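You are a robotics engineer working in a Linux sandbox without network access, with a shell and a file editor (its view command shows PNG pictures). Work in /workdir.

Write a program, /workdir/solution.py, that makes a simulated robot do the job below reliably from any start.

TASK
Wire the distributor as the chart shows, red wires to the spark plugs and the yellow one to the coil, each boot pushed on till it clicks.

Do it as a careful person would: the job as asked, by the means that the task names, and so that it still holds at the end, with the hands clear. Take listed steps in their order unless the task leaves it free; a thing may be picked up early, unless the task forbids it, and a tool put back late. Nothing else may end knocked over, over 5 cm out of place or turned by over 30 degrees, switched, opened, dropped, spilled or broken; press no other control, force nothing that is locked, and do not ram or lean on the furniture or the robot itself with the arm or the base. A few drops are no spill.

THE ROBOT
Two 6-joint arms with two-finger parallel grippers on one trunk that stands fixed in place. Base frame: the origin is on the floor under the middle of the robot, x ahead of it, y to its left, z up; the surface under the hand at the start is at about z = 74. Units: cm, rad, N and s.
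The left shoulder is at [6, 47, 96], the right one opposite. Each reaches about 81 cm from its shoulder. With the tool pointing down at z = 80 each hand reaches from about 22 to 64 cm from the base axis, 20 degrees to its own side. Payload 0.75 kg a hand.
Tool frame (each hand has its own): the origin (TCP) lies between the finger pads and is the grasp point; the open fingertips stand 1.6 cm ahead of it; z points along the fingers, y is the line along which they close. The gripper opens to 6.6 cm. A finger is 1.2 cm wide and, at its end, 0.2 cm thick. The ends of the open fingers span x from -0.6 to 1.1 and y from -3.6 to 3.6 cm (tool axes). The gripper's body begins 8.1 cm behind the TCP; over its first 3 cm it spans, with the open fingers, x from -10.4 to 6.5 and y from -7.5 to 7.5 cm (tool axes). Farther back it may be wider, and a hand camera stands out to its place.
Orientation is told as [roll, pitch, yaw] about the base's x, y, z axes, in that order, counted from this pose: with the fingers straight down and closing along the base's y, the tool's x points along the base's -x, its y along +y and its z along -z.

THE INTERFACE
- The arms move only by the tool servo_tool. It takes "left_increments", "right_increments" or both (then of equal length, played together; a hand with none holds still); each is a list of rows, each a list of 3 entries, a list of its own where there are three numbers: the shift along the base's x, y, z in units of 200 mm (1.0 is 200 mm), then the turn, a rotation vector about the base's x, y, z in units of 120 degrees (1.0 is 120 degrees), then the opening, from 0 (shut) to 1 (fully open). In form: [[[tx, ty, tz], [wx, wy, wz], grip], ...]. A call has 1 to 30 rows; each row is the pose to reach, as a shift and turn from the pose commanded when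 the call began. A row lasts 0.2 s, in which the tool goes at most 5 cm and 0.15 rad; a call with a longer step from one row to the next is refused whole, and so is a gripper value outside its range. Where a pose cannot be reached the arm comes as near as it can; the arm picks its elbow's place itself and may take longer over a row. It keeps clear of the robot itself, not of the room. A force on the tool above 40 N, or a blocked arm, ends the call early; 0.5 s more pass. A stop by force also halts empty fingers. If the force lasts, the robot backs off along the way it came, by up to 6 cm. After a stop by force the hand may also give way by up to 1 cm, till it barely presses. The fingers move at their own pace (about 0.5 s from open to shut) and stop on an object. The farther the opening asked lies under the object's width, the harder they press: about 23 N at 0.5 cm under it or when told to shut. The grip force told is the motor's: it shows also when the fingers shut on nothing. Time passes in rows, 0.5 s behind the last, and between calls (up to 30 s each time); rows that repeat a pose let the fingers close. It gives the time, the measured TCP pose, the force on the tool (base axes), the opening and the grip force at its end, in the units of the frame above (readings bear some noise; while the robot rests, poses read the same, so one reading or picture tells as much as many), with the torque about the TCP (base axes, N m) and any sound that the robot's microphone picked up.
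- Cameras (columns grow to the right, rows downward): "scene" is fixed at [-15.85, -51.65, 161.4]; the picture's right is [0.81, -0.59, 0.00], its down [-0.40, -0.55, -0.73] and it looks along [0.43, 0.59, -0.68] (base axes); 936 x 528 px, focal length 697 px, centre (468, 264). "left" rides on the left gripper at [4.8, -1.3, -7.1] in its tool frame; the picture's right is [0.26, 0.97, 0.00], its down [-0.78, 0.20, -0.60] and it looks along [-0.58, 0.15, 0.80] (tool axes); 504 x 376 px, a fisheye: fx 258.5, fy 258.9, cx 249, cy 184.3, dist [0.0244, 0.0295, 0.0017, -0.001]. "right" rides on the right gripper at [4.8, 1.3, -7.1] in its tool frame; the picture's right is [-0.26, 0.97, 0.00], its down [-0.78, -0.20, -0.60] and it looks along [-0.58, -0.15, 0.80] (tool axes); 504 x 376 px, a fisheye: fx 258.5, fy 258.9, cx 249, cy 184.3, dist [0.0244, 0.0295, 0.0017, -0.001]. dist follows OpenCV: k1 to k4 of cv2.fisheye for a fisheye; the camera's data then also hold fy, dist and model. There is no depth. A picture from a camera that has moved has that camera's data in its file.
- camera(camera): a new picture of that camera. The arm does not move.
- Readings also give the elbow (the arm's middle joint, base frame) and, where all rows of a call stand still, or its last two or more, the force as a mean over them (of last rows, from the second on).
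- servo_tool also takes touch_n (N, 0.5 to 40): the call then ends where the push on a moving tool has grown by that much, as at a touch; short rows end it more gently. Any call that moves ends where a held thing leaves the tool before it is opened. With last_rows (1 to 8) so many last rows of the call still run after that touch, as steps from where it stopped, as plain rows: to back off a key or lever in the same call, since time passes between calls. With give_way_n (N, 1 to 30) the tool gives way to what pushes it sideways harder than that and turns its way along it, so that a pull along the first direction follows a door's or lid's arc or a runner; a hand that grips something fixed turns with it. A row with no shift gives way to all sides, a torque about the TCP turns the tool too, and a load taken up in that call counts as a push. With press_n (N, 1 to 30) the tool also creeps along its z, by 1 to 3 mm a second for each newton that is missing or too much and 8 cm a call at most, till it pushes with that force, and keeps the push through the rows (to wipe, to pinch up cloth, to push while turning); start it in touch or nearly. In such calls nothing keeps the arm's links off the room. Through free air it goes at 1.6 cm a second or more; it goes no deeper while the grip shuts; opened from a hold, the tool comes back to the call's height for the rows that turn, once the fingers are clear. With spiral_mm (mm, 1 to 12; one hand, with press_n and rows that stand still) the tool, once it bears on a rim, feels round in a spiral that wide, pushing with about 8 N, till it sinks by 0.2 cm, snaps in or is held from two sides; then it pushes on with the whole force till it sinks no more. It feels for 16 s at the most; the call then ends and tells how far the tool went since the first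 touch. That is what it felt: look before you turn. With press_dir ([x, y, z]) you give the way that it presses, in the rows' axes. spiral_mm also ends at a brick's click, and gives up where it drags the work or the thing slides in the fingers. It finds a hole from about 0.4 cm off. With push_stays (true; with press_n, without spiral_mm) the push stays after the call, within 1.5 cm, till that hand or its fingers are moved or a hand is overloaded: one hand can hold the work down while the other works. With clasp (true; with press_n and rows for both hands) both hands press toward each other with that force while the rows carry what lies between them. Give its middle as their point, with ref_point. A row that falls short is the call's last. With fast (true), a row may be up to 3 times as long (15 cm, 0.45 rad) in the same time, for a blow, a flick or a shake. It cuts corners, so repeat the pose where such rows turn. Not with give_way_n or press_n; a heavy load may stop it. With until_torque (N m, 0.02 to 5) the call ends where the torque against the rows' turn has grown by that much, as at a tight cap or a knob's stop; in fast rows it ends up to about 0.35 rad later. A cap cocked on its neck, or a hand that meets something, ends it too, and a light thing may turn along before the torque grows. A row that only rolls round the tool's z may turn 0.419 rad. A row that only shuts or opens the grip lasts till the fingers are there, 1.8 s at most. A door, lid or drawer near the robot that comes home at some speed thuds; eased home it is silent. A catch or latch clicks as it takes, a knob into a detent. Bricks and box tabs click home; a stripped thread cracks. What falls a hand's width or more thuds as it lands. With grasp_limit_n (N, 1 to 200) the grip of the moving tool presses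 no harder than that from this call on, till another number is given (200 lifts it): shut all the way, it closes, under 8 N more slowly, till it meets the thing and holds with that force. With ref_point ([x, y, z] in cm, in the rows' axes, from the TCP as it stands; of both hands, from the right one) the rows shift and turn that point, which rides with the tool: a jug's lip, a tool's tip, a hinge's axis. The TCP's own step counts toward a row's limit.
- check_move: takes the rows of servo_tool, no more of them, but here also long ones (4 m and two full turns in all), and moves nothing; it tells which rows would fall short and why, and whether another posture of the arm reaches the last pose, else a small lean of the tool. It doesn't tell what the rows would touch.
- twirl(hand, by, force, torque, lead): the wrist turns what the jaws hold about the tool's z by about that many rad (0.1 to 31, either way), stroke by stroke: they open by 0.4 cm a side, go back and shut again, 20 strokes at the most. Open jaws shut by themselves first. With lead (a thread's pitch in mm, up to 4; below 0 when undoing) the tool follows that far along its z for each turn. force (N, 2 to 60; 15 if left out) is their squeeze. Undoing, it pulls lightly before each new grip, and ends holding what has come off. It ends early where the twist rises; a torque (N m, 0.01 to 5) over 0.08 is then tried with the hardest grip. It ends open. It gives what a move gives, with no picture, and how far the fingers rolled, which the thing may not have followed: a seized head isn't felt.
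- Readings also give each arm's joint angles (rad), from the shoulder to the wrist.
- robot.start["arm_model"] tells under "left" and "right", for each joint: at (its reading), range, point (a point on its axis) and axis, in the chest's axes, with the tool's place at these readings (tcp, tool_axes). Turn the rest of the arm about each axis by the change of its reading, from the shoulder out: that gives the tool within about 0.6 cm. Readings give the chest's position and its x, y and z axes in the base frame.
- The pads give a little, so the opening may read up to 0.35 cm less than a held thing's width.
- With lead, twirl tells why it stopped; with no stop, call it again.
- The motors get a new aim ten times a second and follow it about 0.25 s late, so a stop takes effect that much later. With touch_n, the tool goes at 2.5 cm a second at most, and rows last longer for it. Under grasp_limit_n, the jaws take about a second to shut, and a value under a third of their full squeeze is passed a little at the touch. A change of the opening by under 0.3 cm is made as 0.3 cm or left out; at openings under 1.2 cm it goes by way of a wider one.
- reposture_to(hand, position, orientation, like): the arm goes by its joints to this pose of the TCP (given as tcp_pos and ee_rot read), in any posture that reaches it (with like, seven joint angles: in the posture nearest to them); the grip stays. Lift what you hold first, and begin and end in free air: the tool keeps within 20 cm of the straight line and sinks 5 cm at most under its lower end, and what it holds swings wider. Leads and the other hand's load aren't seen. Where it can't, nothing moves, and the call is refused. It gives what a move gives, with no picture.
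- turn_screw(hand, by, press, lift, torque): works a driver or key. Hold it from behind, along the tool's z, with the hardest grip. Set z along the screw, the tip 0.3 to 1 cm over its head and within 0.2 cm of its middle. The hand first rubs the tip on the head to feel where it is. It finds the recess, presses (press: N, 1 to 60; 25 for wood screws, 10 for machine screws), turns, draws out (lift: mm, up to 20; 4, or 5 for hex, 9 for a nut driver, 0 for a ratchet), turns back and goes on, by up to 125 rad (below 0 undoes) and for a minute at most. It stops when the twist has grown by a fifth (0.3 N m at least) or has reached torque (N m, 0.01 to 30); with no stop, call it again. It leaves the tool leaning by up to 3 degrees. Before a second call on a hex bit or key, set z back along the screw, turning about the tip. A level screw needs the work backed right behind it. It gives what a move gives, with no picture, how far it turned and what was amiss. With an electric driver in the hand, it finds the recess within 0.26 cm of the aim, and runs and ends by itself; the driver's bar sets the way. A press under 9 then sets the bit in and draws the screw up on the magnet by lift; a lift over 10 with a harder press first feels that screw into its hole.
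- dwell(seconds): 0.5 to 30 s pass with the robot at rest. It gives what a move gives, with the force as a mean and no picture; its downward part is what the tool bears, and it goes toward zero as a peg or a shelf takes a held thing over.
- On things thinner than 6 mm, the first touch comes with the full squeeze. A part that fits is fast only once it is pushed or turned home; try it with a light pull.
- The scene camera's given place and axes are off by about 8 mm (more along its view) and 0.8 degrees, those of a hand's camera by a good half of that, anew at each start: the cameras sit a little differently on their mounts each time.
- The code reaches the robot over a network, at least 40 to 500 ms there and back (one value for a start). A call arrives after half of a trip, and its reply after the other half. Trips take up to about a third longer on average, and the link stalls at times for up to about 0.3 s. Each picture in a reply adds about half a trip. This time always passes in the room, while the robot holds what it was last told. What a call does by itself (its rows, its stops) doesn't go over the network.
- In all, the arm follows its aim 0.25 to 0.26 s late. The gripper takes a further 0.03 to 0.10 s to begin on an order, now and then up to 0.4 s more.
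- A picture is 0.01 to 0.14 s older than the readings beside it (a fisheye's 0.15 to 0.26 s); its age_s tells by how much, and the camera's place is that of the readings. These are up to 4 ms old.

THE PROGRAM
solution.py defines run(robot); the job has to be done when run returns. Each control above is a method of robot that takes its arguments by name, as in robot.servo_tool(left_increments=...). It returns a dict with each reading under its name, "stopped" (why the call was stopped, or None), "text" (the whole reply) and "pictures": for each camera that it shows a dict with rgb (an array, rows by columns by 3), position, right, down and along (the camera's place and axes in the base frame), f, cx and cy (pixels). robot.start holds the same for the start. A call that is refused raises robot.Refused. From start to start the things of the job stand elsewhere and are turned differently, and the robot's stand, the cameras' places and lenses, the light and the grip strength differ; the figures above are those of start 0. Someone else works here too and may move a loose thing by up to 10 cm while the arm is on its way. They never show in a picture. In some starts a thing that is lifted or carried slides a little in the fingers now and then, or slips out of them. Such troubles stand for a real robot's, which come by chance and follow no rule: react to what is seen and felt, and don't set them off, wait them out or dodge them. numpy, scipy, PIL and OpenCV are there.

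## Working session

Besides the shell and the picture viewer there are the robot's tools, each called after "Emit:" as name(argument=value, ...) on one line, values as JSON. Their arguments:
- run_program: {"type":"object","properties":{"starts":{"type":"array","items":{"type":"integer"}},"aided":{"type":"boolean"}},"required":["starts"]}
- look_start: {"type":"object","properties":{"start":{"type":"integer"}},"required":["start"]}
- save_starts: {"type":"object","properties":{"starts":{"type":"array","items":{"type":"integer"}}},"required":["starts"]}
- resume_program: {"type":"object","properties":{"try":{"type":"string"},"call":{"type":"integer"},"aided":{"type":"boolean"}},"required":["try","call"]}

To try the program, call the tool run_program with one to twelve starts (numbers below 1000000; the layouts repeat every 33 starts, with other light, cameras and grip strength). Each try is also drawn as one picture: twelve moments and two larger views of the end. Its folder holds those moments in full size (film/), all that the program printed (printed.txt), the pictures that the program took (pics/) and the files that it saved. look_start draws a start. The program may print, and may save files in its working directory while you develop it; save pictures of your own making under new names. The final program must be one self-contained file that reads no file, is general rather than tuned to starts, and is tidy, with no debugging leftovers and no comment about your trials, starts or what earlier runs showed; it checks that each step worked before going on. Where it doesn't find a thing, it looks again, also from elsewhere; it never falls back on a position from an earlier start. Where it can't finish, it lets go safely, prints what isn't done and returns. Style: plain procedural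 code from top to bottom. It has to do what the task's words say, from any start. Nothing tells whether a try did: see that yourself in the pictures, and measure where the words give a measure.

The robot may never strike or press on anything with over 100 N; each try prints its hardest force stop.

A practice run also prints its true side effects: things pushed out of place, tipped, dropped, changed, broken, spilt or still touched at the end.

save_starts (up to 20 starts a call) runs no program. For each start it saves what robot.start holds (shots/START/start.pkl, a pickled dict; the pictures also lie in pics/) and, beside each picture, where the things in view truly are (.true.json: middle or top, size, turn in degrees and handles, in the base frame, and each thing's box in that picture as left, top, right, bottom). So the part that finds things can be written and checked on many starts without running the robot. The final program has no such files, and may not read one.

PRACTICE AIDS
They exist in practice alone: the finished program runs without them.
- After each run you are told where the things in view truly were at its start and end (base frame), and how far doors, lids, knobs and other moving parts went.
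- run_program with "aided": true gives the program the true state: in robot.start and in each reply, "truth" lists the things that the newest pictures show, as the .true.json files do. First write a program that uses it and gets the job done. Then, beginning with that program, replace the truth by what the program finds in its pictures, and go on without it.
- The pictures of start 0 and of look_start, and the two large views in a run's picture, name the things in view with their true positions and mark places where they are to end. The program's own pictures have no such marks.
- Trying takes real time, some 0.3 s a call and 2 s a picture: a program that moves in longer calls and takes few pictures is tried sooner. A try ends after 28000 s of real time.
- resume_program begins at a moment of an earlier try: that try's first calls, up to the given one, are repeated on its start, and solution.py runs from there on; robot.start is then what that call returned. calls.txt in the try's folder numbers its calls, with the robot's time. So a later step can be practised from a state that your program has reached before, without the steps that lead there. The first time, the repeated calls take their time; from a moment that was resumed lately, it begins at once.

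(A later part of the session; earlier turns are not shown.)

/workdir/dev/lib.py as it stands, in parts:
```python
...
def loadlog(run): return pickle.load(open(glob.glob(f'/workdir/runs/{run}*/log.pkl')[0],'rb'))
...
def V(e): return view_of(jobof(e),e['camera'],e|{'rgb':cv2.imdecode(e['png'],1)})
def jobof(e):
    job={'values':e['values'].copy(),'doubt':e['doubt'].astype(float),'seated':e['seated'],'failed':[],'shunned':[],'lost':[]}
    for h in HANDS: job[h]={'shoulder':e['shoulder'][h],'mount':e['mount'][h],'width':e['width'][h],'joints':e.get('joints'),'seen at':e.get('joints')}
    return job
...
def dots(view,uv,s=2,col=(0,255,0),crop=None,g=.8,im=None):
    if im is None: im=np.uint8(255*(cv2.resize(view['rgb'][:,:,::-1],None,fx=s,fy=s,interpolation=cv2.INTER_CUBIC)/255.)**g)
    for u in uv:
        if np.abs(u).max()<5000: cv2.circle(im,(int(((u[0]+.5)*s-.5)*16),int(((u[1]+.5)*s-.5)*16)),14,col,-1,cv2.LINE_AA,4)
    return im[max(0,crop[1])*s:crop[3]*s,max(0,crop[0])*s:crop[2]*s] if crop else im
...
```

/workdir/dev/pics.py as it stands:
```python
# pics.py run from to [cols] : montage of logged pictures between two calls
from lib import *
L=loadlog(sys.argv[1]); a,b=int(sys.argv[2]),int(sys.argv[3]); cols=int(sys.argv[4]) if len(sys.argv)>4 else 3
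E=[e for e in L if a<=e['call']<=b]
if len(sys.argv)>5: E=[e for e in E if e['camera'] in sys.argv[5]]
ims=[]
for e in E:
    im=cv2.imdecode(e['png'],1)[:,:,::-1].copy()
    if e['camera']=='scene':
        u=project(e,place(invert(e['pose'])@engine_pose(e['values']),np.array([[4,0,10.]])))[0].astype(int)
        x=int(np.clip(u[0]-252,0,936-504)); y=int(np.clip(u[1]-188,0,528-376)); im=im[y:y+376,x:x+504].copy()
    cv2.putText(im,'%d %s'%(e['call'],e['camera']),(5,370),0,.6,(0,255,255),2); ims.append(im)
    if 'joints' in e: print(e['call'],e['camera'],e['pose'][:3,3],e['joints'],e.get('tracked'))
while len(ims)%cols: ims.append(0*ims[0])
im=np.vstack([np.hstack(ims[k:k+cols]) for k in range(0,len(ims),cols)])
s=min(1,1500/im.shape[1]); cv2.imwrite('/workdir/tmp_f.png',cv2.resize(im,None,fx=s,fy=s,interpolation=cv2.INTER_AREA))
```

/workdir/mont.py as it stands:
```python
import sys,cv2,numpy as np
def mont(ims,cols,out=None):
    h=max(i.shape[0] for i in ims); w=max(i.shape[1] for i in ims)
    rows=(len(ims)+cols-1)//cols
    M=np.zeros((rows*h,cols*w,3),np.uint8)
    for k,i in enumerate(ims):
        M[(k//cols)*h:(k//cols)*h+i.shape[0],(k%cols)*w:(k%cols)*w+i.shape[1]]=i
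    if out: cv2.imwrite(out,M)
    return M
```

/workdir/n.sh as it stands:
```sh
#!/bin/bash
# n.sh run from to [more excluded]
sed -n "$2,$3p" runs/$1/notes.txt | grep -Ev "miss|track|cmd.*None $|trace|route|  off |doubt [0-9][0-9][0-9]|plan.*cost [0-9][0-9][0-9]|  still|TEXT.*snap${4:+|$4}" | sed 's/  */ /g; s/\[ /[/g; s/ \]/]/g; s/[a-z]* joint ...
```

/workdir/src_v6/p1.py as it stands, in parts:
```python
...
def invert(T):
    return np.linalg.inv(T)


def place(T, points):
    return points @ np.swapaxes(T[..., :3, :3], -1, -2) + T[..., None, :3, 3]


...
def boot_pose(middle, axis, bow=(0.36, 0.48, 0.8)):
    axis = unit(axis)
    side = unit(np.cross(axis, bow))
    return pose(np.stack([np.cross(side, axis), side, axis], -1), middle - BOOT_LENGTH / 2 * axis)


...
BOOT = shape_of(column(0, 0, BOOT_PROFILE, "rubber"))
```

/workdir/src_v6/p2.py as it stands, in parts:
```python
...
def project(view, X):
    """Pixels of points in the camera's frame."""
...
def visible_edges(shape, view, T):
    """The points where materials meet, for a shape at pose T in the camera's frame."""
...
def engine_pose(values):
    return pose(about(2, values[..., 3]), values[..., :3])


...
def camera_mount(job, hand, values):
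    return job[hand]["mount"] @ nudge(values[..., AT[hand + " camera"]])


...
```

View /workdir/tmp_f.png

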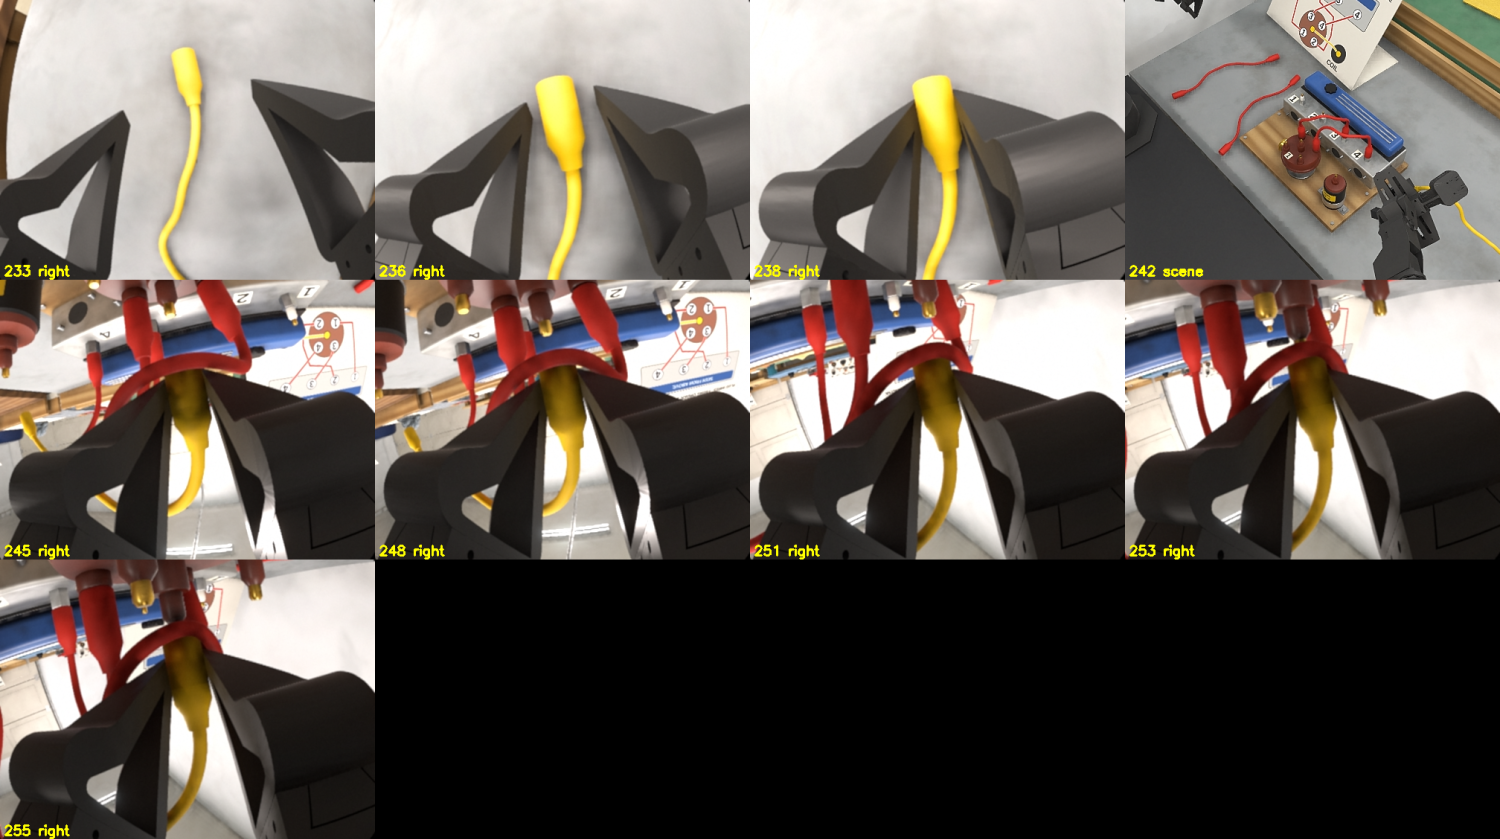

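```bash
cd /workdir/dev; cat > crop.py <<'E'
# crop.py run from to [cols] : zoomed scene crops
from lib import *
L=loadlog(sys.argv[1]); a,b=int(sys.argv[2]),int(sys.argv[3]); cols=int(sys.argv[4]) if len(sys.argv)>4 else 4
ims=[]
for e in L:
    if not(a<=e['call']<=b) or e['camera']!='scene': continue
    im=cv2.imdecode(e['png'],1)[:,:,::-1].copy()
    u=project(e,place(invert(e['pose'])@engine_pose(e['values']),np.array([[4,0,14.]])))[0].astype(int)
    x=int(np.clip(u[0]-125,0,936-250)); y=int(np.clip(u[1]-100,0,528-200)); im=cv2.resize(im[y:y+200,x:x+250],None,fx=1.5,fy=1.5,interpolation=cv2.INTER_CUBIC)
    cv2.putText(im,'%d'%(e['call']),(5,290),0,.6,(0,255,255),2); ims.append(im)
while len(ims)%cols: ims.append(0*ims[0])
cv2.imwrite('/workdir/tmp_f.png',np.vstack([np.hstack(ims[k:k+cols]) for k in range(0,len(ims),cols)]))
E
python crop.py 026_start27 50 310; cp ../tmp_f.png ../tmp_g.png; python pics.py 026_start27 130 230 5 >/dev/null
```

```text
(no output)
```

View /workdir/tmp_g.png

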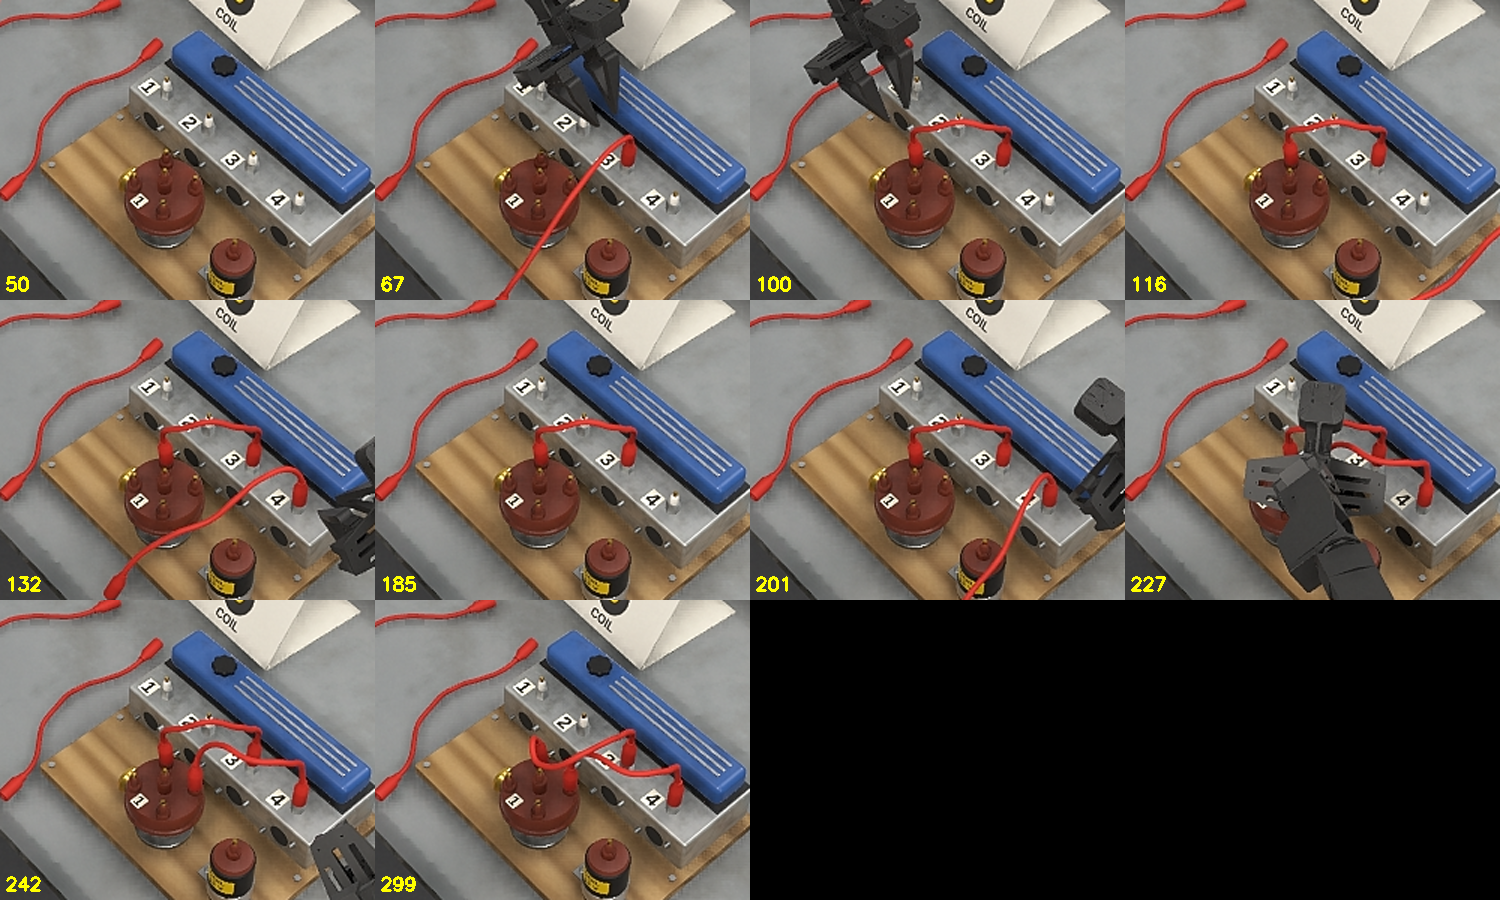

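View /workdir/tmp_f.png

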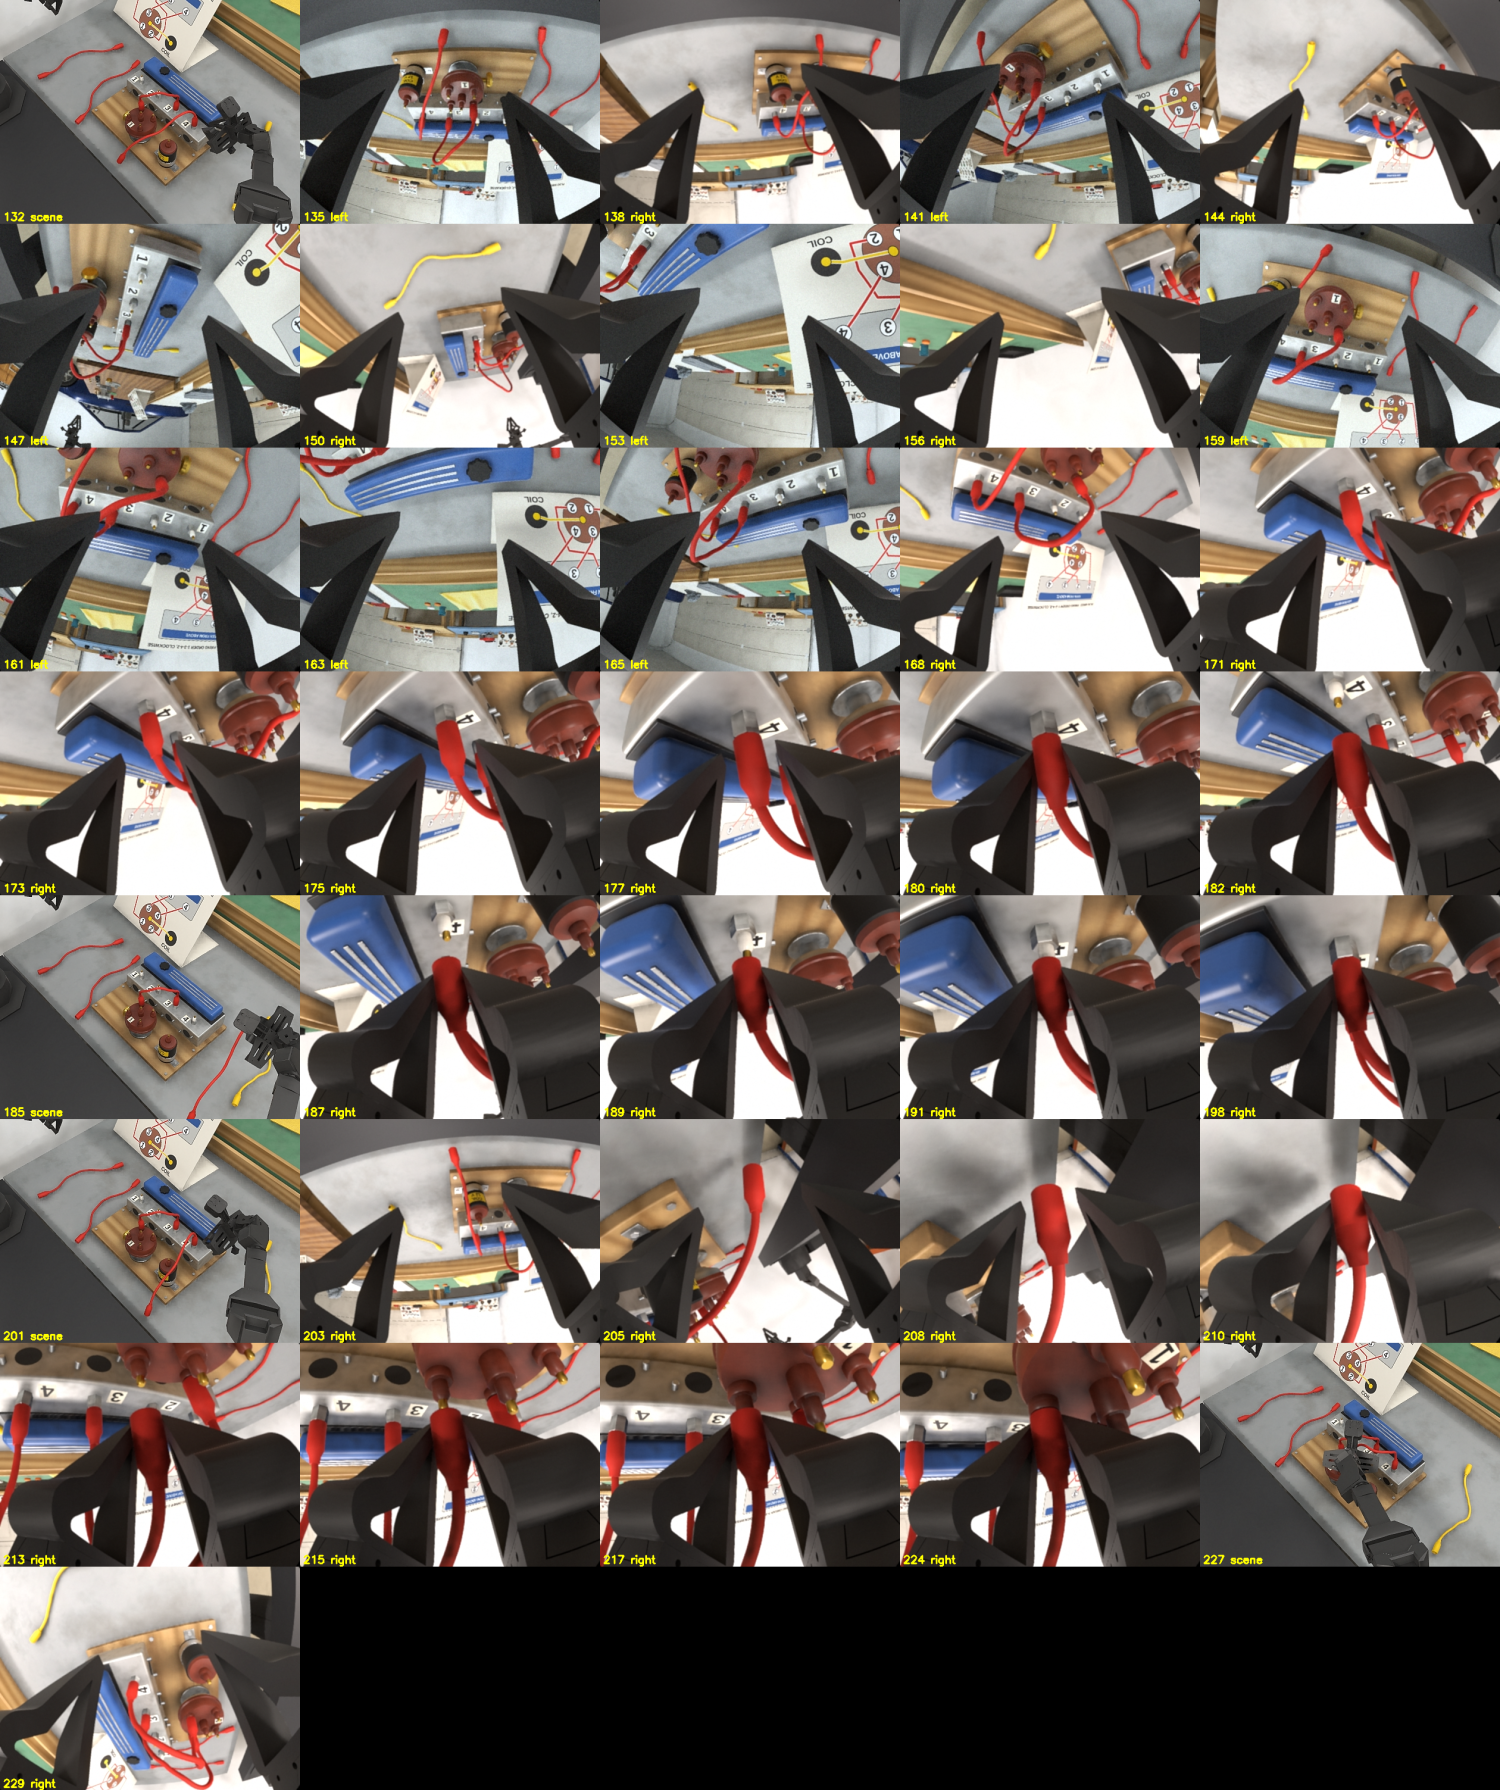

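```bash
cd /workdir; sed -n 328,420p runs/026_start27/notes.txt | grep -Ev "miss|cmd|route" | cut -c1-200 | head -40; cd dev; python - <<'E'
from lib import *
L=loadlog('026_start27')
e=[e for e in L if e['call']==116][0]
T=e['truth']; T=T['things'] if isinstance(T,dict) else T
for t in T: print({k:v for k,v in t.items() if k!='box'})
E
```

```text
=== step ['tower 4'] call 132
track left blur 1.9 [430] [658] chi2 0.4
  option [25.78 28.25 74.91  0.97  0.22 -0.08] doubt 187.8 fit 0.99 bow [-0.18  0.94 -0.32] TRUE [26.0, 28.1, 74.9] y-79 t90
  option [25.97  6.23 76.95  0.94 -0.33  0.04] doubt 106.2 fit 0.98 bow [ 0.34  0.97 -0.32] TRUE [25.5, 6.4, 78.1] y-34 t26
track right blur 1.9 [229] [356] chi2 0.2
  option [26.24  7.56 76.54  0.92  0.37  0.14] doubt 109.2 fit 0.97 bow [ 0.45 -0.99 -0.32] TRUE [25.5, 6.4, 78.1] y-34 t26
track left blur 2.3 [494] [775] chi2 0.0
  option [25.37  5.09 76.59  0.47 -0.88  0.08] doubt 108.9 fit 0.97 bow [ 0.94  0.48 -0.32] TRUE [25.5, 6.4, 78.1] y-34 t26
  option [56.53 33.98 73.25 -0.98 -0.21 -0.08] doubt 187.8 fit 0.99 bow [-0.21  1.03 -0.32] TRUE [55.2, 33.9, 74.9] y-79 t90
track right blur 2.0 [299] [407] chi2 0.2
track left blur 2.1 [438] [694] chi2 0.2
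track right blur 1.6 [217] [379] chi2 0.6
track left blur 2.5 [127] [289] chi2 0.2
track right blur 2.0 [115] [248] chi2 0.5
track left blur 2.0 [549] [737] chi2 0.3
  option [25.88 28.52 74.29  0.91  0.32 -0.27] doubt 185.9 fit 1.00 bow [-0.19  0.92 -0.32] TRUE [26.0, 28.1, 74.9] y-79 t90
  option [25.64  5.89 73.15  0.65 -0.39 -0.65] doubt 117.7 fit 0.98 bow [ 0.33  0.64 -0.32] TRUE [25.5, 6.4, 78.1] y-34 t26
track left blur 1.8 [529] [788] chi2 0.6
track left blur 2.6 [183] [262] chi2 0.6
  option [57.14 35.83 71.02 -0.72 -0.45  0.53] doubt 213.1 fit 0.90 bow [-0.32  0.71 -0.32] TRUE [55.2, 33.9, 74.9] y-79 t90
track left blur 2.4 [538] [824] chi2 0.1
track right blur 2.5 [469] [792] chi2 0.8
=== check 0 {'plug 3': 1.0, 'tower 3': 1.0, 'plug 4': 1.0}
=== step rehang ['plug 4'] call 168
{'name': 'red plug wire', 'centre': [40.1, 33.3, 74.4], 'corners': [[27.9, 28.5, 74.9], [27.9, 28.5, 74.9], [53.4, 33.5, 74.9], [53.4, 33.5, 74.9]], 'top_z': 74.9}
{'name': 'red boot', 'centre': [26.0, 28.1, 74.9], 'size': [1.8, 1.8, 4.2], 'yaw': -79.0, 'tilt': 90, 'foot_top_z': [74.0, 75.8]}
{'name': 'red boot', 'centre': [55.2, 33.9, 74.9], 'size': [1.8, 1.8, 4.2], 'yaw': -79.0, 'tilt': 90, 'foot_top_z': [74.0, 75.8]}
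{'name': 'red plug wire', 'centre': [41.7, 7.2, 93.9], 'corners': [[37.7, 9.0, 96.0], [44.0, 4.1, 95.2], [47.8, 5.9, 87.4], [38.7, 12.7, 88.9]], 'top_z': 98.5}
{'name': 'red boot', 'centre': [39.0, 12.6, 87.0], 'size': [1.8, 1.8, 4.2], 'yaw': 108.0, 'tilt': 5, 'foot_top_z': [84.8, 89.2]}
{'name': 'red boot', 'centre': [47.7, 6.0, 85.5], 'size': [1.8, 1.8, 4.2], 'yaw': -4.0, 'tilt': 2, 'foot_top_z': [83.4, 87.6]}
{'name': 'red plug wire', 'centre': [42.4, 50.9, 74.4], 'corners': [[29.2, 51.5, 74.9], [54.5, 45.5, 74.9], [54.5, 45.5, 74.9], [29.2, 51.5, 74.9]], 'top_z': 74.9}
{'name': 'red boot', 'centre': [27.4, 52.0, 74.9], 'size': [1.8, 1.8, 4.2], 'yaw': -103.0, 'tilt': 90, 'foot_top_z': [74.0, 75.8]}
{'name': 'red boot', 'centre': [56.4, 45.1, 74.9], 'size': [1.8, 1.8, 4.2], 'yaw': -103.0, 'tilt': 90, 'foot_top_z': [74.0, 75.8]}
{'name': 'red plug wire', 'centre': [35.0, -15.5, 97.9], 'corners': [[25.6, -12.1, 88.4], [45.6, -19.3, 102.7], [45.6, -19.3, 102.7], [25.6, -12.1, 88.4]], 'top_z': 104.4}
{'name': 'red boot', 'centre': [25.1, -12.0, 86.6], 'size': [1.8, 1.8, 4.2], 'yaw': -33.0, 'tilt': 16, 'foot_top_z': [84.3, 88.9]}
{'name': 'red boot', 'centre': [46.6, -19.6, 101.1], 'size': [1.8, 1.8, 4.2], 'yaw': 179.0, 'tilt': 33, 'foot_top_z': [98.7, 103.5]}
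{'name': 'yellow coil wire', 'centre': [56.7, -23.1, 74.4], 'corners': [[43.6, -25.3, 74.9], [43.6, -25.3, 74.9], [68.0, -16.2, 74.9], [68.0, -16.2, 74.9]], 'top_z': 74.9}
{'name': 'yellow boot', 'centre': [41.9, -26.0, 74.9], 'size': [1.8, 1.8, 4.2], 'yaw': -70.0, 'tilt': 90, 'foot_top_z': [74.0, 75.8]}
{'name': 'yellow boot', 'centre': [69.8, -15.6, 74.9], 'size': [1.8, 1.8, 4.2], 'yaw': -70.0, 'tilt': 90, 'foot_top_z': [74.0, 75.8]}
```

```bash
cd /workdir; cat dev/lib.py; ls runs | tr '\n' ' '
```

```text
import sys,os,glob,pickle,json,time,types
import numpy as np
np.set_printoptions(precision=2,suppress=True,linewidth=190)
sys.path.insert(0,'/workdir')
from mont import mont
QUIET=[False]
def note(*a):
    if not QUIET[0]: print(*a)
def record(*a): pass
for f in sorted(glob.glob('/workdir/src/p[0-9].py')): exec(compile(open(f).read(),f,'exec'))
def loadlog(run): return pickle.load(open(glob.glob(f'/workdir/runs/{run}*/log.pkl')[0],'rb'))
def runs(run): return sorted(glob.glob(f'/workdir/runs/{run}*/log.pkl'),key=lambda f:int(f.split('start')[-1].split('/')[0].split('_')[0]))
def load(f): return pickle.load(open(f,'rb'))
def V(e): return view_of(jobof(e),e['camera'],e|{'rgb':cv2.imdecode(e['png'],1)})
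def jobof(e):
    job={'values':e['values'].copy(),'doubt':e['doubt'].astype(float),'seated':e['seated'],'failed':[],'shunned':[],'lost':[]}
    for h in HANDS: job[h]={'shoulder':e['shoulder'][h],'mount':e['mount'][h],'width':e['width'][h],'joints':e.get('joints'),'seen at':e.get('joints')}
    return job
def startof(s): return pickle.load(open(f'/workdir/shots/{s}/start.pkl','rb'))
def fake(s): return new_job(types.SimpleNamespace(start=startof(s)))
def dots(view,uv,s=2,col=(0,255,0),crop=None,g=.8,im=None):
    if im is None: im=np.uint8(255*(cv2.resize(view['rgb'][:,:,::-1],None,fx=s,fy=s,interpolation=cv2.INTER_CUBIC)/255.)**g)
    for u in uv:
        if np.abs(u).max()<5000: cv2.circle(im,(int(((u[0]+.5)*s-.5)*16),int(((u[1]+.5)*s-.5)*16)),14,col,-1,cv2.LINE_AA,4)
    return im[max(0,crop[1])*s:crop[3]*s,max(0,crop[0])*s:crop[2]*s] if crop else im
def trueboots(truth):
    T=truth['things'] if isinstance(truth,dict) else truth
    return [t for t in T if 'boot' in t['name']]
def true_near(p): return ''
CALLS=[0]
def truth_frame(L):
    """engine-frame pose in the true base frame, from the seated boots"""
    P={}
    for e in L:
        if not e['truth']: continue
        TB=[t for t in trueboots(e['truth']) if t['tilt']<8]
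        for p in e['seated']:
            m=middle_of(post_pose(e,p))
            for t in TB:
                if length(np.array(t['centre'])-m)<2: P.setdefault(p,[]).append(t['centre'])
    a=np.array([POSTS[p] for p in P])+[0,0,2.1]; b=np.array([np.median(P[p],0) for p in P])
    if len(a)<2: return engine_pose(L[-1]['values'])
    da,db=a-a.mean(0),b-b.mean(0); th=np.arctan2((da[:,0]*db[:,1]-da[:,1]*db[:,0]).sum(),(da[:,:2]*db[:,:2]).sum())
    return pose(about(2,th),b.mean(0)-about(2,th)@a.mean(0))
def trues(e,F,colour=''):
    M=engine_pose(e['values'])@invert(F)
    return [(M@[*t['centre'],1])[:3] for t in trueboots(e['truth']) if colour in t['name']]
003_start0 004_start0 005_start0 006_start0 007_start0 008_start0 009_start0 010_start0 010_start3 011_start0 012_start1 012_start11 012_start12 012_start13 012_start14 012_start2 012_start23 012_start28 012_start3 012_start32 012_start4 012_start5 013_start2 014_start2 014_start5 014_start7 015_start7 016_start0 016_start12 016_start2 016_start32 017_start0 017_start12 017_start2 017_start32 018_start0 018_start12 018_start2 019_start0 019_start12 019_start2 019_start32 020_start1 020_start11 020_start13 020_start15 020_start17 020_start18 020_start2 020_start23 020_start3 020_start5 020_start7 020_start9 021_start7 022_start3 023_start10 023_start11 023_start12 023_start13 023_start14 023_start16 023_start18 023_start3 023_start4 023_start6 023_start7 023_start8 024_start18 025_start19 025_start20 025_start21 025_start22 025_start24 025_start25 025_start26 025_start27 025_start28 025_start37 025_start43 025_start51 026_start100 026_start101 026_start104 026_start108 026_start114 026_start116 026_start122 026_start128 026_start130 026_start131 026_start27 026_start99 
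```

```bash
cd /workdir; awk 'NR>=545 && NR<=625' runs/026_start27/notes.txt | grep -Ev "miss|cmd|track|plan" | cut -c1-170 | sed -n 8,32p; cd dev; cat > t42.py <<'E'
from lib import *
L=loadlog('026_start27')
ims=[]
for c in (238,245,248):
    e=[e for e in L if e['call']==c][0]; v=V(e); v['pose']=e['pose']; job=jobof(e)
    held=boot_pose(np.array([1.35,.14,1.72])+2.1*np.array([-.81,-.01,-.59]),np.array([-.81,-.01,-.59]))
    tc=invert(camera_mount(job,'right',job['values']))
    pts=visible_edges(BOOT,v,tc@held)[0]
    uv=project(v,place(tc@held,pts))
    ims.append(dots(v,uv,3,crop=(180,80,340,260)))
    y=cv2.resize(np.uint8(255*np.clip(v['yellow']/1.3,0,1)),None,fx=3,fy=3)[240:780,540:1020]
    ims.append(cv2.cvtColor(y,cv2.COLOR_GRAY2BGR))
cv2.imwrite('/workdir/tmp_f.png',np.vstack([np.hstack(ims[0::2]),np.hstack(ims[1::2])]))
E
python t42.py
```

```text
  route [0 0 1] cost 64 cable lack 0.8
  option [ 69.46 -15.54  74.62  -0.94  -0.33   0.07] doubt 2.6 fit 0.97 bow [ 0.34 -0.88 -0.32] TRUE [69.8, -15.6, 74.9] y-70 t90
  route [0 0 0] cost 20 cable lack 0.0
  option [ 41.54 -25.92  75.41   0.88   0.36  -0.31] doubt 3.6 fit 0.97 bow [ 0.33 -0.89 -0.32] TRUE [41.9, -26.0, 74.9] y-70 t90
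  off [-0.41  0.46  1.16 -2.22 -0.36 22.14]
  route [0 0 1] cost 30 cable lack 0.0
  again [ 41.54 -25.88  74.94   0.9    0.33  -0.05] surprise 2.0 fit 0.95 lying 0.2 TRUE [41.9, -26.0, 74.9] y-70 t90
  off [-0.   -0.    0.01  0.04  0.09  5.98]
  again [ 41.5  -25.94  74.87   0.93   0.34  -0.01] surprise 0.5 fit 0.94 lying 0.0 TRUE [41.9, -26.0, 74.9] y-70 t90
  off [-0.   -0.01 -0.01 -0.01 -0.05 -0.13]
  still None
  held mouth [1.35 0.14 1.72] axis [-0.81 -0.01 -0.59] fit 0.97 w 1.69 world [ 41.49 -25.81  74.94   0.94   0.33   0.01] TRUE [41.8, -25.8, 75.0] y-70 t90
  seat centre tower spin 290 cost 11.4 [ 1.33  1.03  0.62 -0.92  1.32  1.5 ] cable 6.5
  upright 0.0 -30.0 16.0 0.55 cost -4.9 snag 0.0
  route [0 0 1] cost 50 cable lack 0.0
  route [18  4  1] cost 151 cable lack 2.8
  still None
  held mouth [0.91 0.11 1.28] axis [-0.87  0.01 -0.5 ] fit 0.57 w 1.69 world [36.52 10.08 93.11  0.11  0.03  0.99] TRUE [36.7, 10.1, 92.5] y-87 t1
  over [-0.   -0.01  5.2 ] lean [0.11 0.03]
  seat centre tower spin 290 cost 24.7 [ 1.35  1.01  0.74 -1.06  1.27  1.65] cable 6.5
  route [0 0 0] cost 3 cable lack 0.1
  still None
  held mouth [1.11 0.19 1.41] axis [-0.96 -0.07 -0.29] fit 0.73 w 1.69 world [36.82  9.93 91.73  0.23 -0.09  0.97] TRUE [36.6, 10.0, 91.5] y-87 t5
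  over [-0.01  0.12  3.89] lean [ 0.23 -0.09]
  seat centre tower spin 330 cost 41.9 [ 1.24  0.66  1.59 -2.05  0.6   2.28] cable 38.8
```

View /workdir/tmp_f.png

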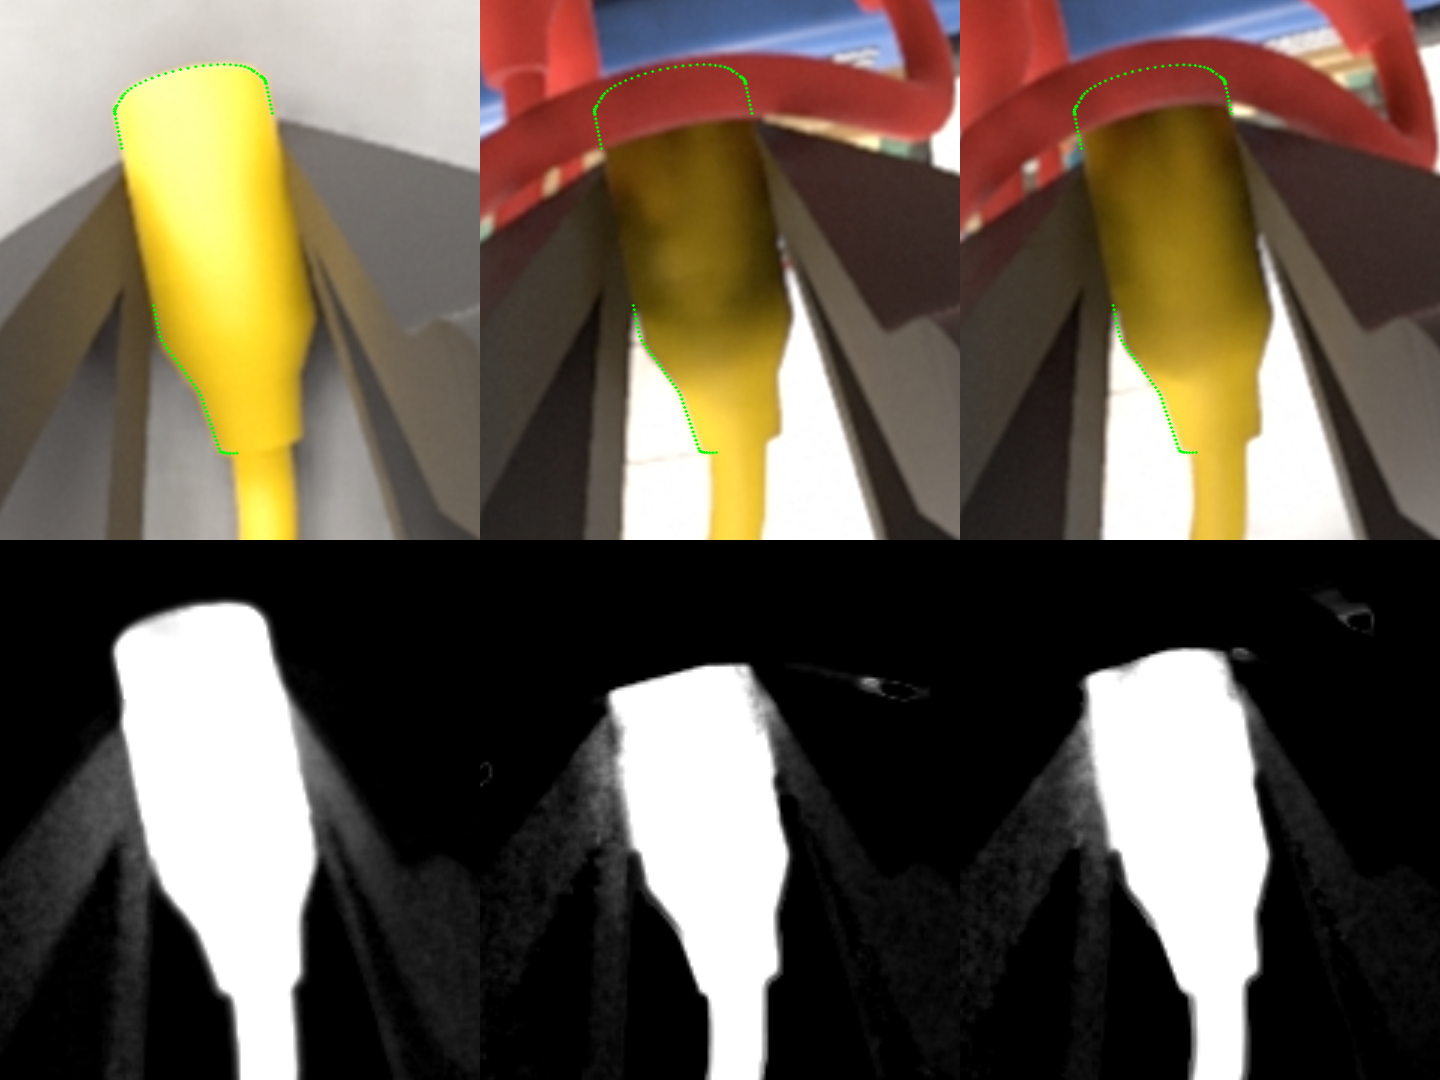

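```bash
cd /workdir; W=170 ./n.sh 026_start104 227 440 "push " | head -90; grep -n "=== step\|=== check" runs/026_start104/notes.txt
```

```text
=== step ['tower 4', 'plug 4'] call 97
 option [21. -11.19 73.57 1. 0.03 0.] doubt 2.2 fit 0.99  TRUE [21.7, -11.9, 74.9] y-89 t90
 plan right [21. -11.19 73.57 1. 0.03 0.] cost 18.5 slant 55 depth 1.0 skew -27 roll 290 gap 0.39
 plan right [21. -11.19 73.57 1. 0.03 0.] cost 25.4 slant 47 depth 1.0 skew -27 roll 290 gap 0.37
 plan right [21. -11.19 73.57 1. 0.03 0.] cost 26.9 slant 55 depth 1.0 skew -27 roll 290 gap 0.39
 option [51.28 -10.45 74.9 -0.98 -0.06 0.18] doubt 2.1 fit 0.98  TRUE [51.5, -11.2, 74.9] y-89 t90
 plan right [51.28 -10.45 74.9 -0.98 -0.06 0.18] cost 84.0 slant 47 depth 1.0 aside 0.5 roll 100 gap -0.19
 plan right [51.28 -10.45 74.9 -0.98 -0.06 0.18] cost 60.0 slant 85 depth 1.0 roll 90 gap 0.03
 option [52.69 -8.02 70.67 -0.94 0.13 -0.3] doubt 11.9 fit 0.79  TRUE [51.5, -11.2, 74.9] y-89 t90
 plan right [52.69 -8.02 70.67 -0.94 0.13 -0.3] cost 78.0 slant 47 depth 1.0 skew 14 roll 90 gap -0.06
 plan right [52.69 -8.02 70.67 -0.94 0.13 -0.3] cost 58.0 slant 100 depth 1.0 skew -27 roll 90 gap 0.08
 plan right [21. -11.19 73.57 1. 0.03 0.] cost 18.5 slant 55 depth 1.0 skew -27 roll 290 gap 0.39
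 again [21.64 -11.41 74.74 1. 0.03 0.03] surprise 0.6 fit 0.96 lying 0.2 TRUE [21.7, -11.9, 74.9] y-89 t90
 plan right [21.64 -11.41 74.74 1. 0.03 0.03] cost 18.3 slant 55 depth 1.0 skew -27 roll 290 gap 0.39
 again [21.65 -11.45 74.73 1. 0.03 0.04] surprise 0.0 fit 0.97 lying 0.4 TRUE [21.7, -11.9, 74.9] y-89 t90
 held mouth [1. 0.06 1.32] axis [-0.81 0.05 -0.58] fit 0.99 w 1.65 world [21.55 -11.93 75. 0.92 -0.38 0.03] TRUE [21.6, -12.4, 75.1] y-112 t89
 seat tower 4 spin 310 cost 25.6 [1.32 0.68 1.37 -1.17 0.81 1.74] cable 9.6
 upright 0.0 -30.0 22.0 0.55 cost -4.3 snag 0.0
 held mouth [0.97 0.03 1.3] axis [-0.81 0.05 -0.58] fit 0.58 w 1.57 world [33.73 8.02 91.09 0. -0. 1.] TRUE [34.1, 7.5, 91.1] y-52 t2
 over [-0.01 0.05 4.2] lean [0. -0.]
 held mouth [0.99 0.05 1.28] axis [-0.81 0.03 -0.58] fit 0.95 w 1.57 world [33.66 7.9 89.39 0. -0.02 1.] TRUE [34.0, 7.4, 89.4] y-52 t2
 over [-0.04 -0.06 2.47] lean [0. -0.02]
 held mouth [1. 0.06 1.27] axis [-0.81 0.03 -0.58] fit 0.92 w 1.57 world [33.71 8.03 88.1 0. -0. 1.] TRUE [34.1, 7.5, 88.1] y-52 t2
 over [-0.01 0.06 1.22] lean [0. -0.]
 held mouth [1. 0.05 1.26] axis [-0.81 0.02 -0.58] fit 0.89 w 1.57 world [33.79 7.93 87.05 -0.02 0.02 1.] TRUE [34.1, 7.4, 87.1] y-50 t1
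 stuck [0.09 -0.09 0.16] bias [0.06 -0.06 0.]
 seat tower 4 spin 310 cost 30.3 [1.32 0.69 1.36 -1.17 0.83 1.72] cable 9.6
 TEXT 132   stopped in row 4 (right hand): the force on the tool passed its limit at 40 N
 cmd right 6 t 306.2 F [1.8, 0.3, -0.5] w 1.57 stopped in row 4 (right hand): the force on the tool passed its limit at 40 N
 TEXT 133   stopped in row 5 (right hand): the force on the tool passed its limit at 53 N
 cmd right 30 t 307.9 F [0.9, 7.4, 0.8] w 1.57 stopped in row 5 (right hand): the force on the tool passed its limit at 53 N
=== result tower 4 False 
=== step ['tower 4', 'plug 4'] call 136
 option [57.45 -12.92 73.99 -0.66 0.67 0.36] doubt 2.3 fit 0.98  TRUE [56.6, -13.8, 75.6] y-64 t67
 plan right [57.45 -12.92 73.99 -0.66 0.67 0.36] cost 35.6 slant 85 depth 1.0 skew 27 roll 300 gap 0.32
 option [37.79 6.91 82.27 0.51 -0.83 0.2] doubt 12.4 fit 0.91  TRUE [38.2, 6.2, 82.3] y-114 t93
 option [37.93 6.89 82.2 0.61 -0.79 0.] doubt 12.4 fit 0.90  TRUE [38.2, 6.2, 82.3] y-114 t93
 option [50.72 41.77 74.28 -0.99 -0.12 0.05] doubt 23.1 fit 0.97  TRUE [50.9, 41.2, 74.9] y-84 t90
 plan left [50.72 41.77 74.28 -0.99 -0.12 0.05] cost 17.9 slant 47 depth 1.0 roll 290 gap 0.37
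 plan left [50.72 41.77 74.28 -0.99 -0.12 0.05] cost 31.9 slant 47 depth 1.0 roll 290 gap 0.37
 option [37.94 6.09 81.71 0.59 0.29 0.76] doubt 12.4 fit 0.97  TRUE [38.2, 6.2, 82.3] y-114 t93
 plan left [37.94 6.09 81.71 0.59 0.29 0.76] cost 99.2 slant 55 depth 1.0 roll 340 gap 0.03
 plan right [37.94 6.09 81.71 0.59 0.29 0.76] cost 99.9 slant 63 depth 1.0 roll 320 gap -0.20
 plan right [37.94 6.09 81.71 0.59 0.29 0.76] cost 96.5 slant 47 depth 1.0 roll 330 gap -0.17
 plan right [57.45 -12.92 73.99 -0.66 0.67 0.36] cost 35.7 slant 85 depth 1.0 skew 27 roll 300 gap 0.32
 again [56.44 -13.1 75.39 -0.66 0.63 0.4] surprise 1.2 fit 0.96 lying 20.0 TRUE [56.6, -13.8, 75.6] y-64 t67
=== step ['tower 4', 'plug 4'] call 147
 option [59. -12.91 71.91 -0.62 0.7 0.34] doubt 2.3 fit 0.97  TRUE [56.6, -13.8, 75.6] y-64 t67
 plan right [59. -12.91 71.91 -0.62 0.7 0.34] cost 38.7 slant 100 depth 1.0 skew -14 roll 300 gap 0.28
 option [38.02 7.46 81.47 0.72 -0.66 -0.19] doubt 12.3 fit 0.90  TRUE [38.2, 6.2, 82.3] y-114 t93
 option [37.48 2.32 85.25 -0.48 -0.42 0.77] doubt 45.8 fit 0.67  TRUE [38.2, 6.2, 82.3] y-114 t93
 option [50.83 41.79 74.09 -0.99 -0.12 0.05] doubt 23.1 fit 0.98  TRUE [50.9, 41.2, 74.9] y-84 t90
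 plan left [50.83 41.79 74.09 -0.99 -0.12 0.05] cost 17.7 slant 47 depth 1.0 roll 290 gap 0.37
 plan left [50.83 41.79 74.09 -0.99 -0.12 0.05] cost 31.8 slant 47 depth 1.0 roll 290 gap 0.37
 option [37.93 6.32 81.89 0.59 0.28 0.76] doubt 12.4 fit 0.97  TRUE [38.2, 6.2, 82.3] y-114 t93
 plan right [37.93 6.32 81.89 0.59 0.28 0.76] cost 99.7 slant 63 depth 1.0 roll 320 gap -0.20
60:=== step ['tower 3', 'plug 3'] call 34
145:=== step ['tower 3'] call 66
227:=== step ['tower 4', 'plug 4'] call 97
340:=== step ['tower 4', 'plug 4'] call 136
401:=== step ['tower 4', 'plug 4'] call 147
508:=== step ['plug 4'] call 183
583:=== step ['centre tower', 'coil'] call 211
668:=== step ['coil'] call 244
736:=== step ['tower 2', 'plug 2'] call 270
854:=== step ['tower 2'] call 309
936:=== step ['tower 1', 'plug 1'] call 339
1008:=== step ['tower 1', 'plug 1'] call 356
1072:=== step ['tower 1', 'plug 1'] call 372
1143:=== step ['tower 1', 'plug 1'] call 388
1214:=== step ['tower 1', 'plug 1'] call 404
1291:=== step ['tower 1', 'plug 1'] call 420
```

```bash
cd /workdir; sed -n 290,340p runs/026_start104/notes.txt | cut -c1-330 | sed 's/  */ /g'; cd dev; python pics.py 026_start104 104 140 4 >/dev/null
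```

```text
 miss [-0.03 -0.06 -0.03] mrad [-0. -3. 8. -9. -4. 11.] moved [ 1. 29. 9. -35. -10. 48.] at [ 1.32 0.71 1.38 -1.2 0.8 1.79]
track right blur 2.5 [446] [889] chi2 0.5
 still 0.95
 held mouth [0.99 0.05 1.28] axis [-0.81 0.03 -0.58] fit 0.95 w 1.57 world [33.66 7.9 89.39 0. -0.02 1. ] TRUE [34.0, 7.4, 89.4] y-52 t2
 over [-0.04 -0.06 2.47] lean [ 0. -0.02]
 cmd right 5 t 289.0 F [-2.6, -15.6, 2.4] w 1.57 None 
 miss [0.01 0.04 0. ] mrad [ 1. 3. -5. 1. 4. -0.] moved [ 2. 30. -12. -10. 5. 7.] at [ 1.32 0.73 1.37 -1.22 0.81 1.8 ]
track right blur 2.3 [378] [786] chi2 0.1
 still 0.92
 held mouth [1. 0.06 1.27] axis [-0.81 0.03 -0.58] fit 0.92 w 1.57 world [33.71 8.03 88.1 0. -0. 1. ] TRUE [34.1, 7.5, 88.1] y-52 t2
 over [-0.01 0.06 1.22] lean [ 0. -0.]
 cmd right 5 t 291.4 F [-1.9, -3.0, 7.6] w 1.57 None 
 miss [0.08 0.05 0.59] mrad [ -1. -10. 2. -4. -1. 2.] moved [ -0. 14. 5. -17. -7. 19.] at [ 1.32 0.75 1.38 -1.24 0.8 1.82]
 cmd right 1 t 292.3 F [-2.5, -5.7, 10.1] w 1.57 None 
 push [ 0.04 -0.1 -0.4 ] [-2.5, -5.7, 10.1] TRUE [34.1, 7.4, 87.5] y-51 t1
 cmd right 1 t 293.5 F [-0.6, -0.8, 11.6] w 1.57 None 
 push [ 0.03 -0.1 -0.46] [-0.6, -0.8, 11.6] TRUE [34.1, 7.4, 87.4] y-51 t1
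 cmd right 1 t 294.4 F [-1.5, -3.2, 15.4] w 1.57 None 
 push [ 0.03 -0.08 -0.58] [-1.5, -3.2, 15.4] TRUE [34.1, 7.4, 87.3] y-51 t1
 cmd right 1 t 295.3 F [-0.1, 5.1, 16.8] w 1.57 None 
 push [ 0.03 -0.13 -0.8 ] [-0.1, 5.1, 16.8] TRUE [34.1, 7.4, 87.1] y-51 t1
 cmd right 1 t 296.4 F [-0.3, -4.6, 19.8] w 1.57 None 
 push [ 0.03 -0.13 -0.79] [-0.3, -4.6, 19.8] TRUE [34.1, 7.4, 87.1] y-50 t1
 cmd right 1 t 297.3 F [-0.7, 4.4, 23.0] w 1.57 None 
 push [ 0.04 -0.13 -0.81] [-0.7, 4.4, 23.0] TRUE [34.1, 7.4, 87.1] y-50 t1
 cmd right 1 t 298.3 F [0.4, 2.3, 26.5] w 1.57 None 
 push [ 0.05 -0.13 -0.81] [0.4, 2.3, 26.5] TRUE [34.1, 7.4, 87.1] y-50 t1
 cmd right 1 t 299.3 F [-1.1, -2.1, 29.9] w 1.57 None 
 push [ 0.05 -0.13 -0.81] [-1.1, -2.1, 29.9] TRUE [34.1, 7.4, 87.1] y-50 t1
 cmd right 1 t 300.3 F [0.8, 4.2, 31.5] w 1.57 None 
 push [ 0.05 -0.14 -0.81] [0.8, 4.2, 31.5] TRUE [34.1, 7.4, 87.1] y-50 t1
 cmd right 4 t 301.8 F [-1.7, -2.4, 0.4] w 1.57 None 
track right blur 2.8 [331] [680] chi2 0.4
 still 0.89
 held mouth [1. 0.05 1.26] axis [-0.81 0.02 -0.58] fit 0.89 w 1.57 world [33.79 7.93 87.05 -0.02 0.02 1. ] TRUE [34.1, 7.4, 87.1] y-50 t1
 stuck [ 0.09 -0.09 0.16] bias [ 0.06 -0.06 0. ]
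 cmd right 7 t 304.5 F [11.8, 23.6, -24.6] w 1.57 None 
 miss [-0.04 0.01 -3.05] mrad [ -3. 56. -10. 4. -15. -7.] moved [ 0. -57. -13. 64. 25. -91.] at [ 1.32 0.7 1.37 -1.2 0.83 1.73]
 seat tower 4 spin 310 cost 30.3 [ 1.32 0.69 1.36 -1.17 0.83 1.72] cable 9.6
 route [0 0 0] cost 28 cable lack 0.7
 TEXT 132 right joints allow a turn about the tool's z of: [1.222, -4.712] | stops so far: 1, the hardest at 40 N | stopped in row 4 (right hand): the force on the tool passed its limit at 40 N (the readings are from after the stop); the commanded pose is now the measured one
 cmd right 6 t 306.2 F [1.8, 0.3, -0.5] w 1.57 stopped in row 4 (right hand): the force on the tool passed its limit at 40 N (the readings are from after the stop); the commanded pose is now the measured one 
 route [ 0 18 1] cost 219 cable lack 2.7
 TEXT 133 right joints allow a turn about the tool's z of: [1.222, -4.712] | stops so far: 2, the hardest at 53 N | stopped in row 5 (right hand): the force on the tool passed its limit at 53 N (the readings are from after the stop); the commanded pose is now the measured one
 cmd right 30 t 307.9 F [0.9, 7.4, 0.8] w 1.57 stopped in row 5 (right hand): the force on the tool passed its limit at 53 N (the readings are from after the stop); the commanded pose is now the measured one 
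 cmd right 2 t 309.5 F [-1.0, -10.0, 0.1] w 2.87 None 
 cmd right 9 t 312.1 F [3.9, 16.8, -4.6] w 2.87 None 
 miss [0.06 0.23 1.23] mrad [ 2. -17. -1. -19. -1. 4.] moved [ 80. -134. 108. 24. 75. 19.] at [ 1.4 0.6 1.42 -1.05 0.95 1.72]
=== result tower 4 False 
track scene blur 0.8 [359] [718] chi2 0.0
=== step ['tower 4', 'plug 4'] call 136
```

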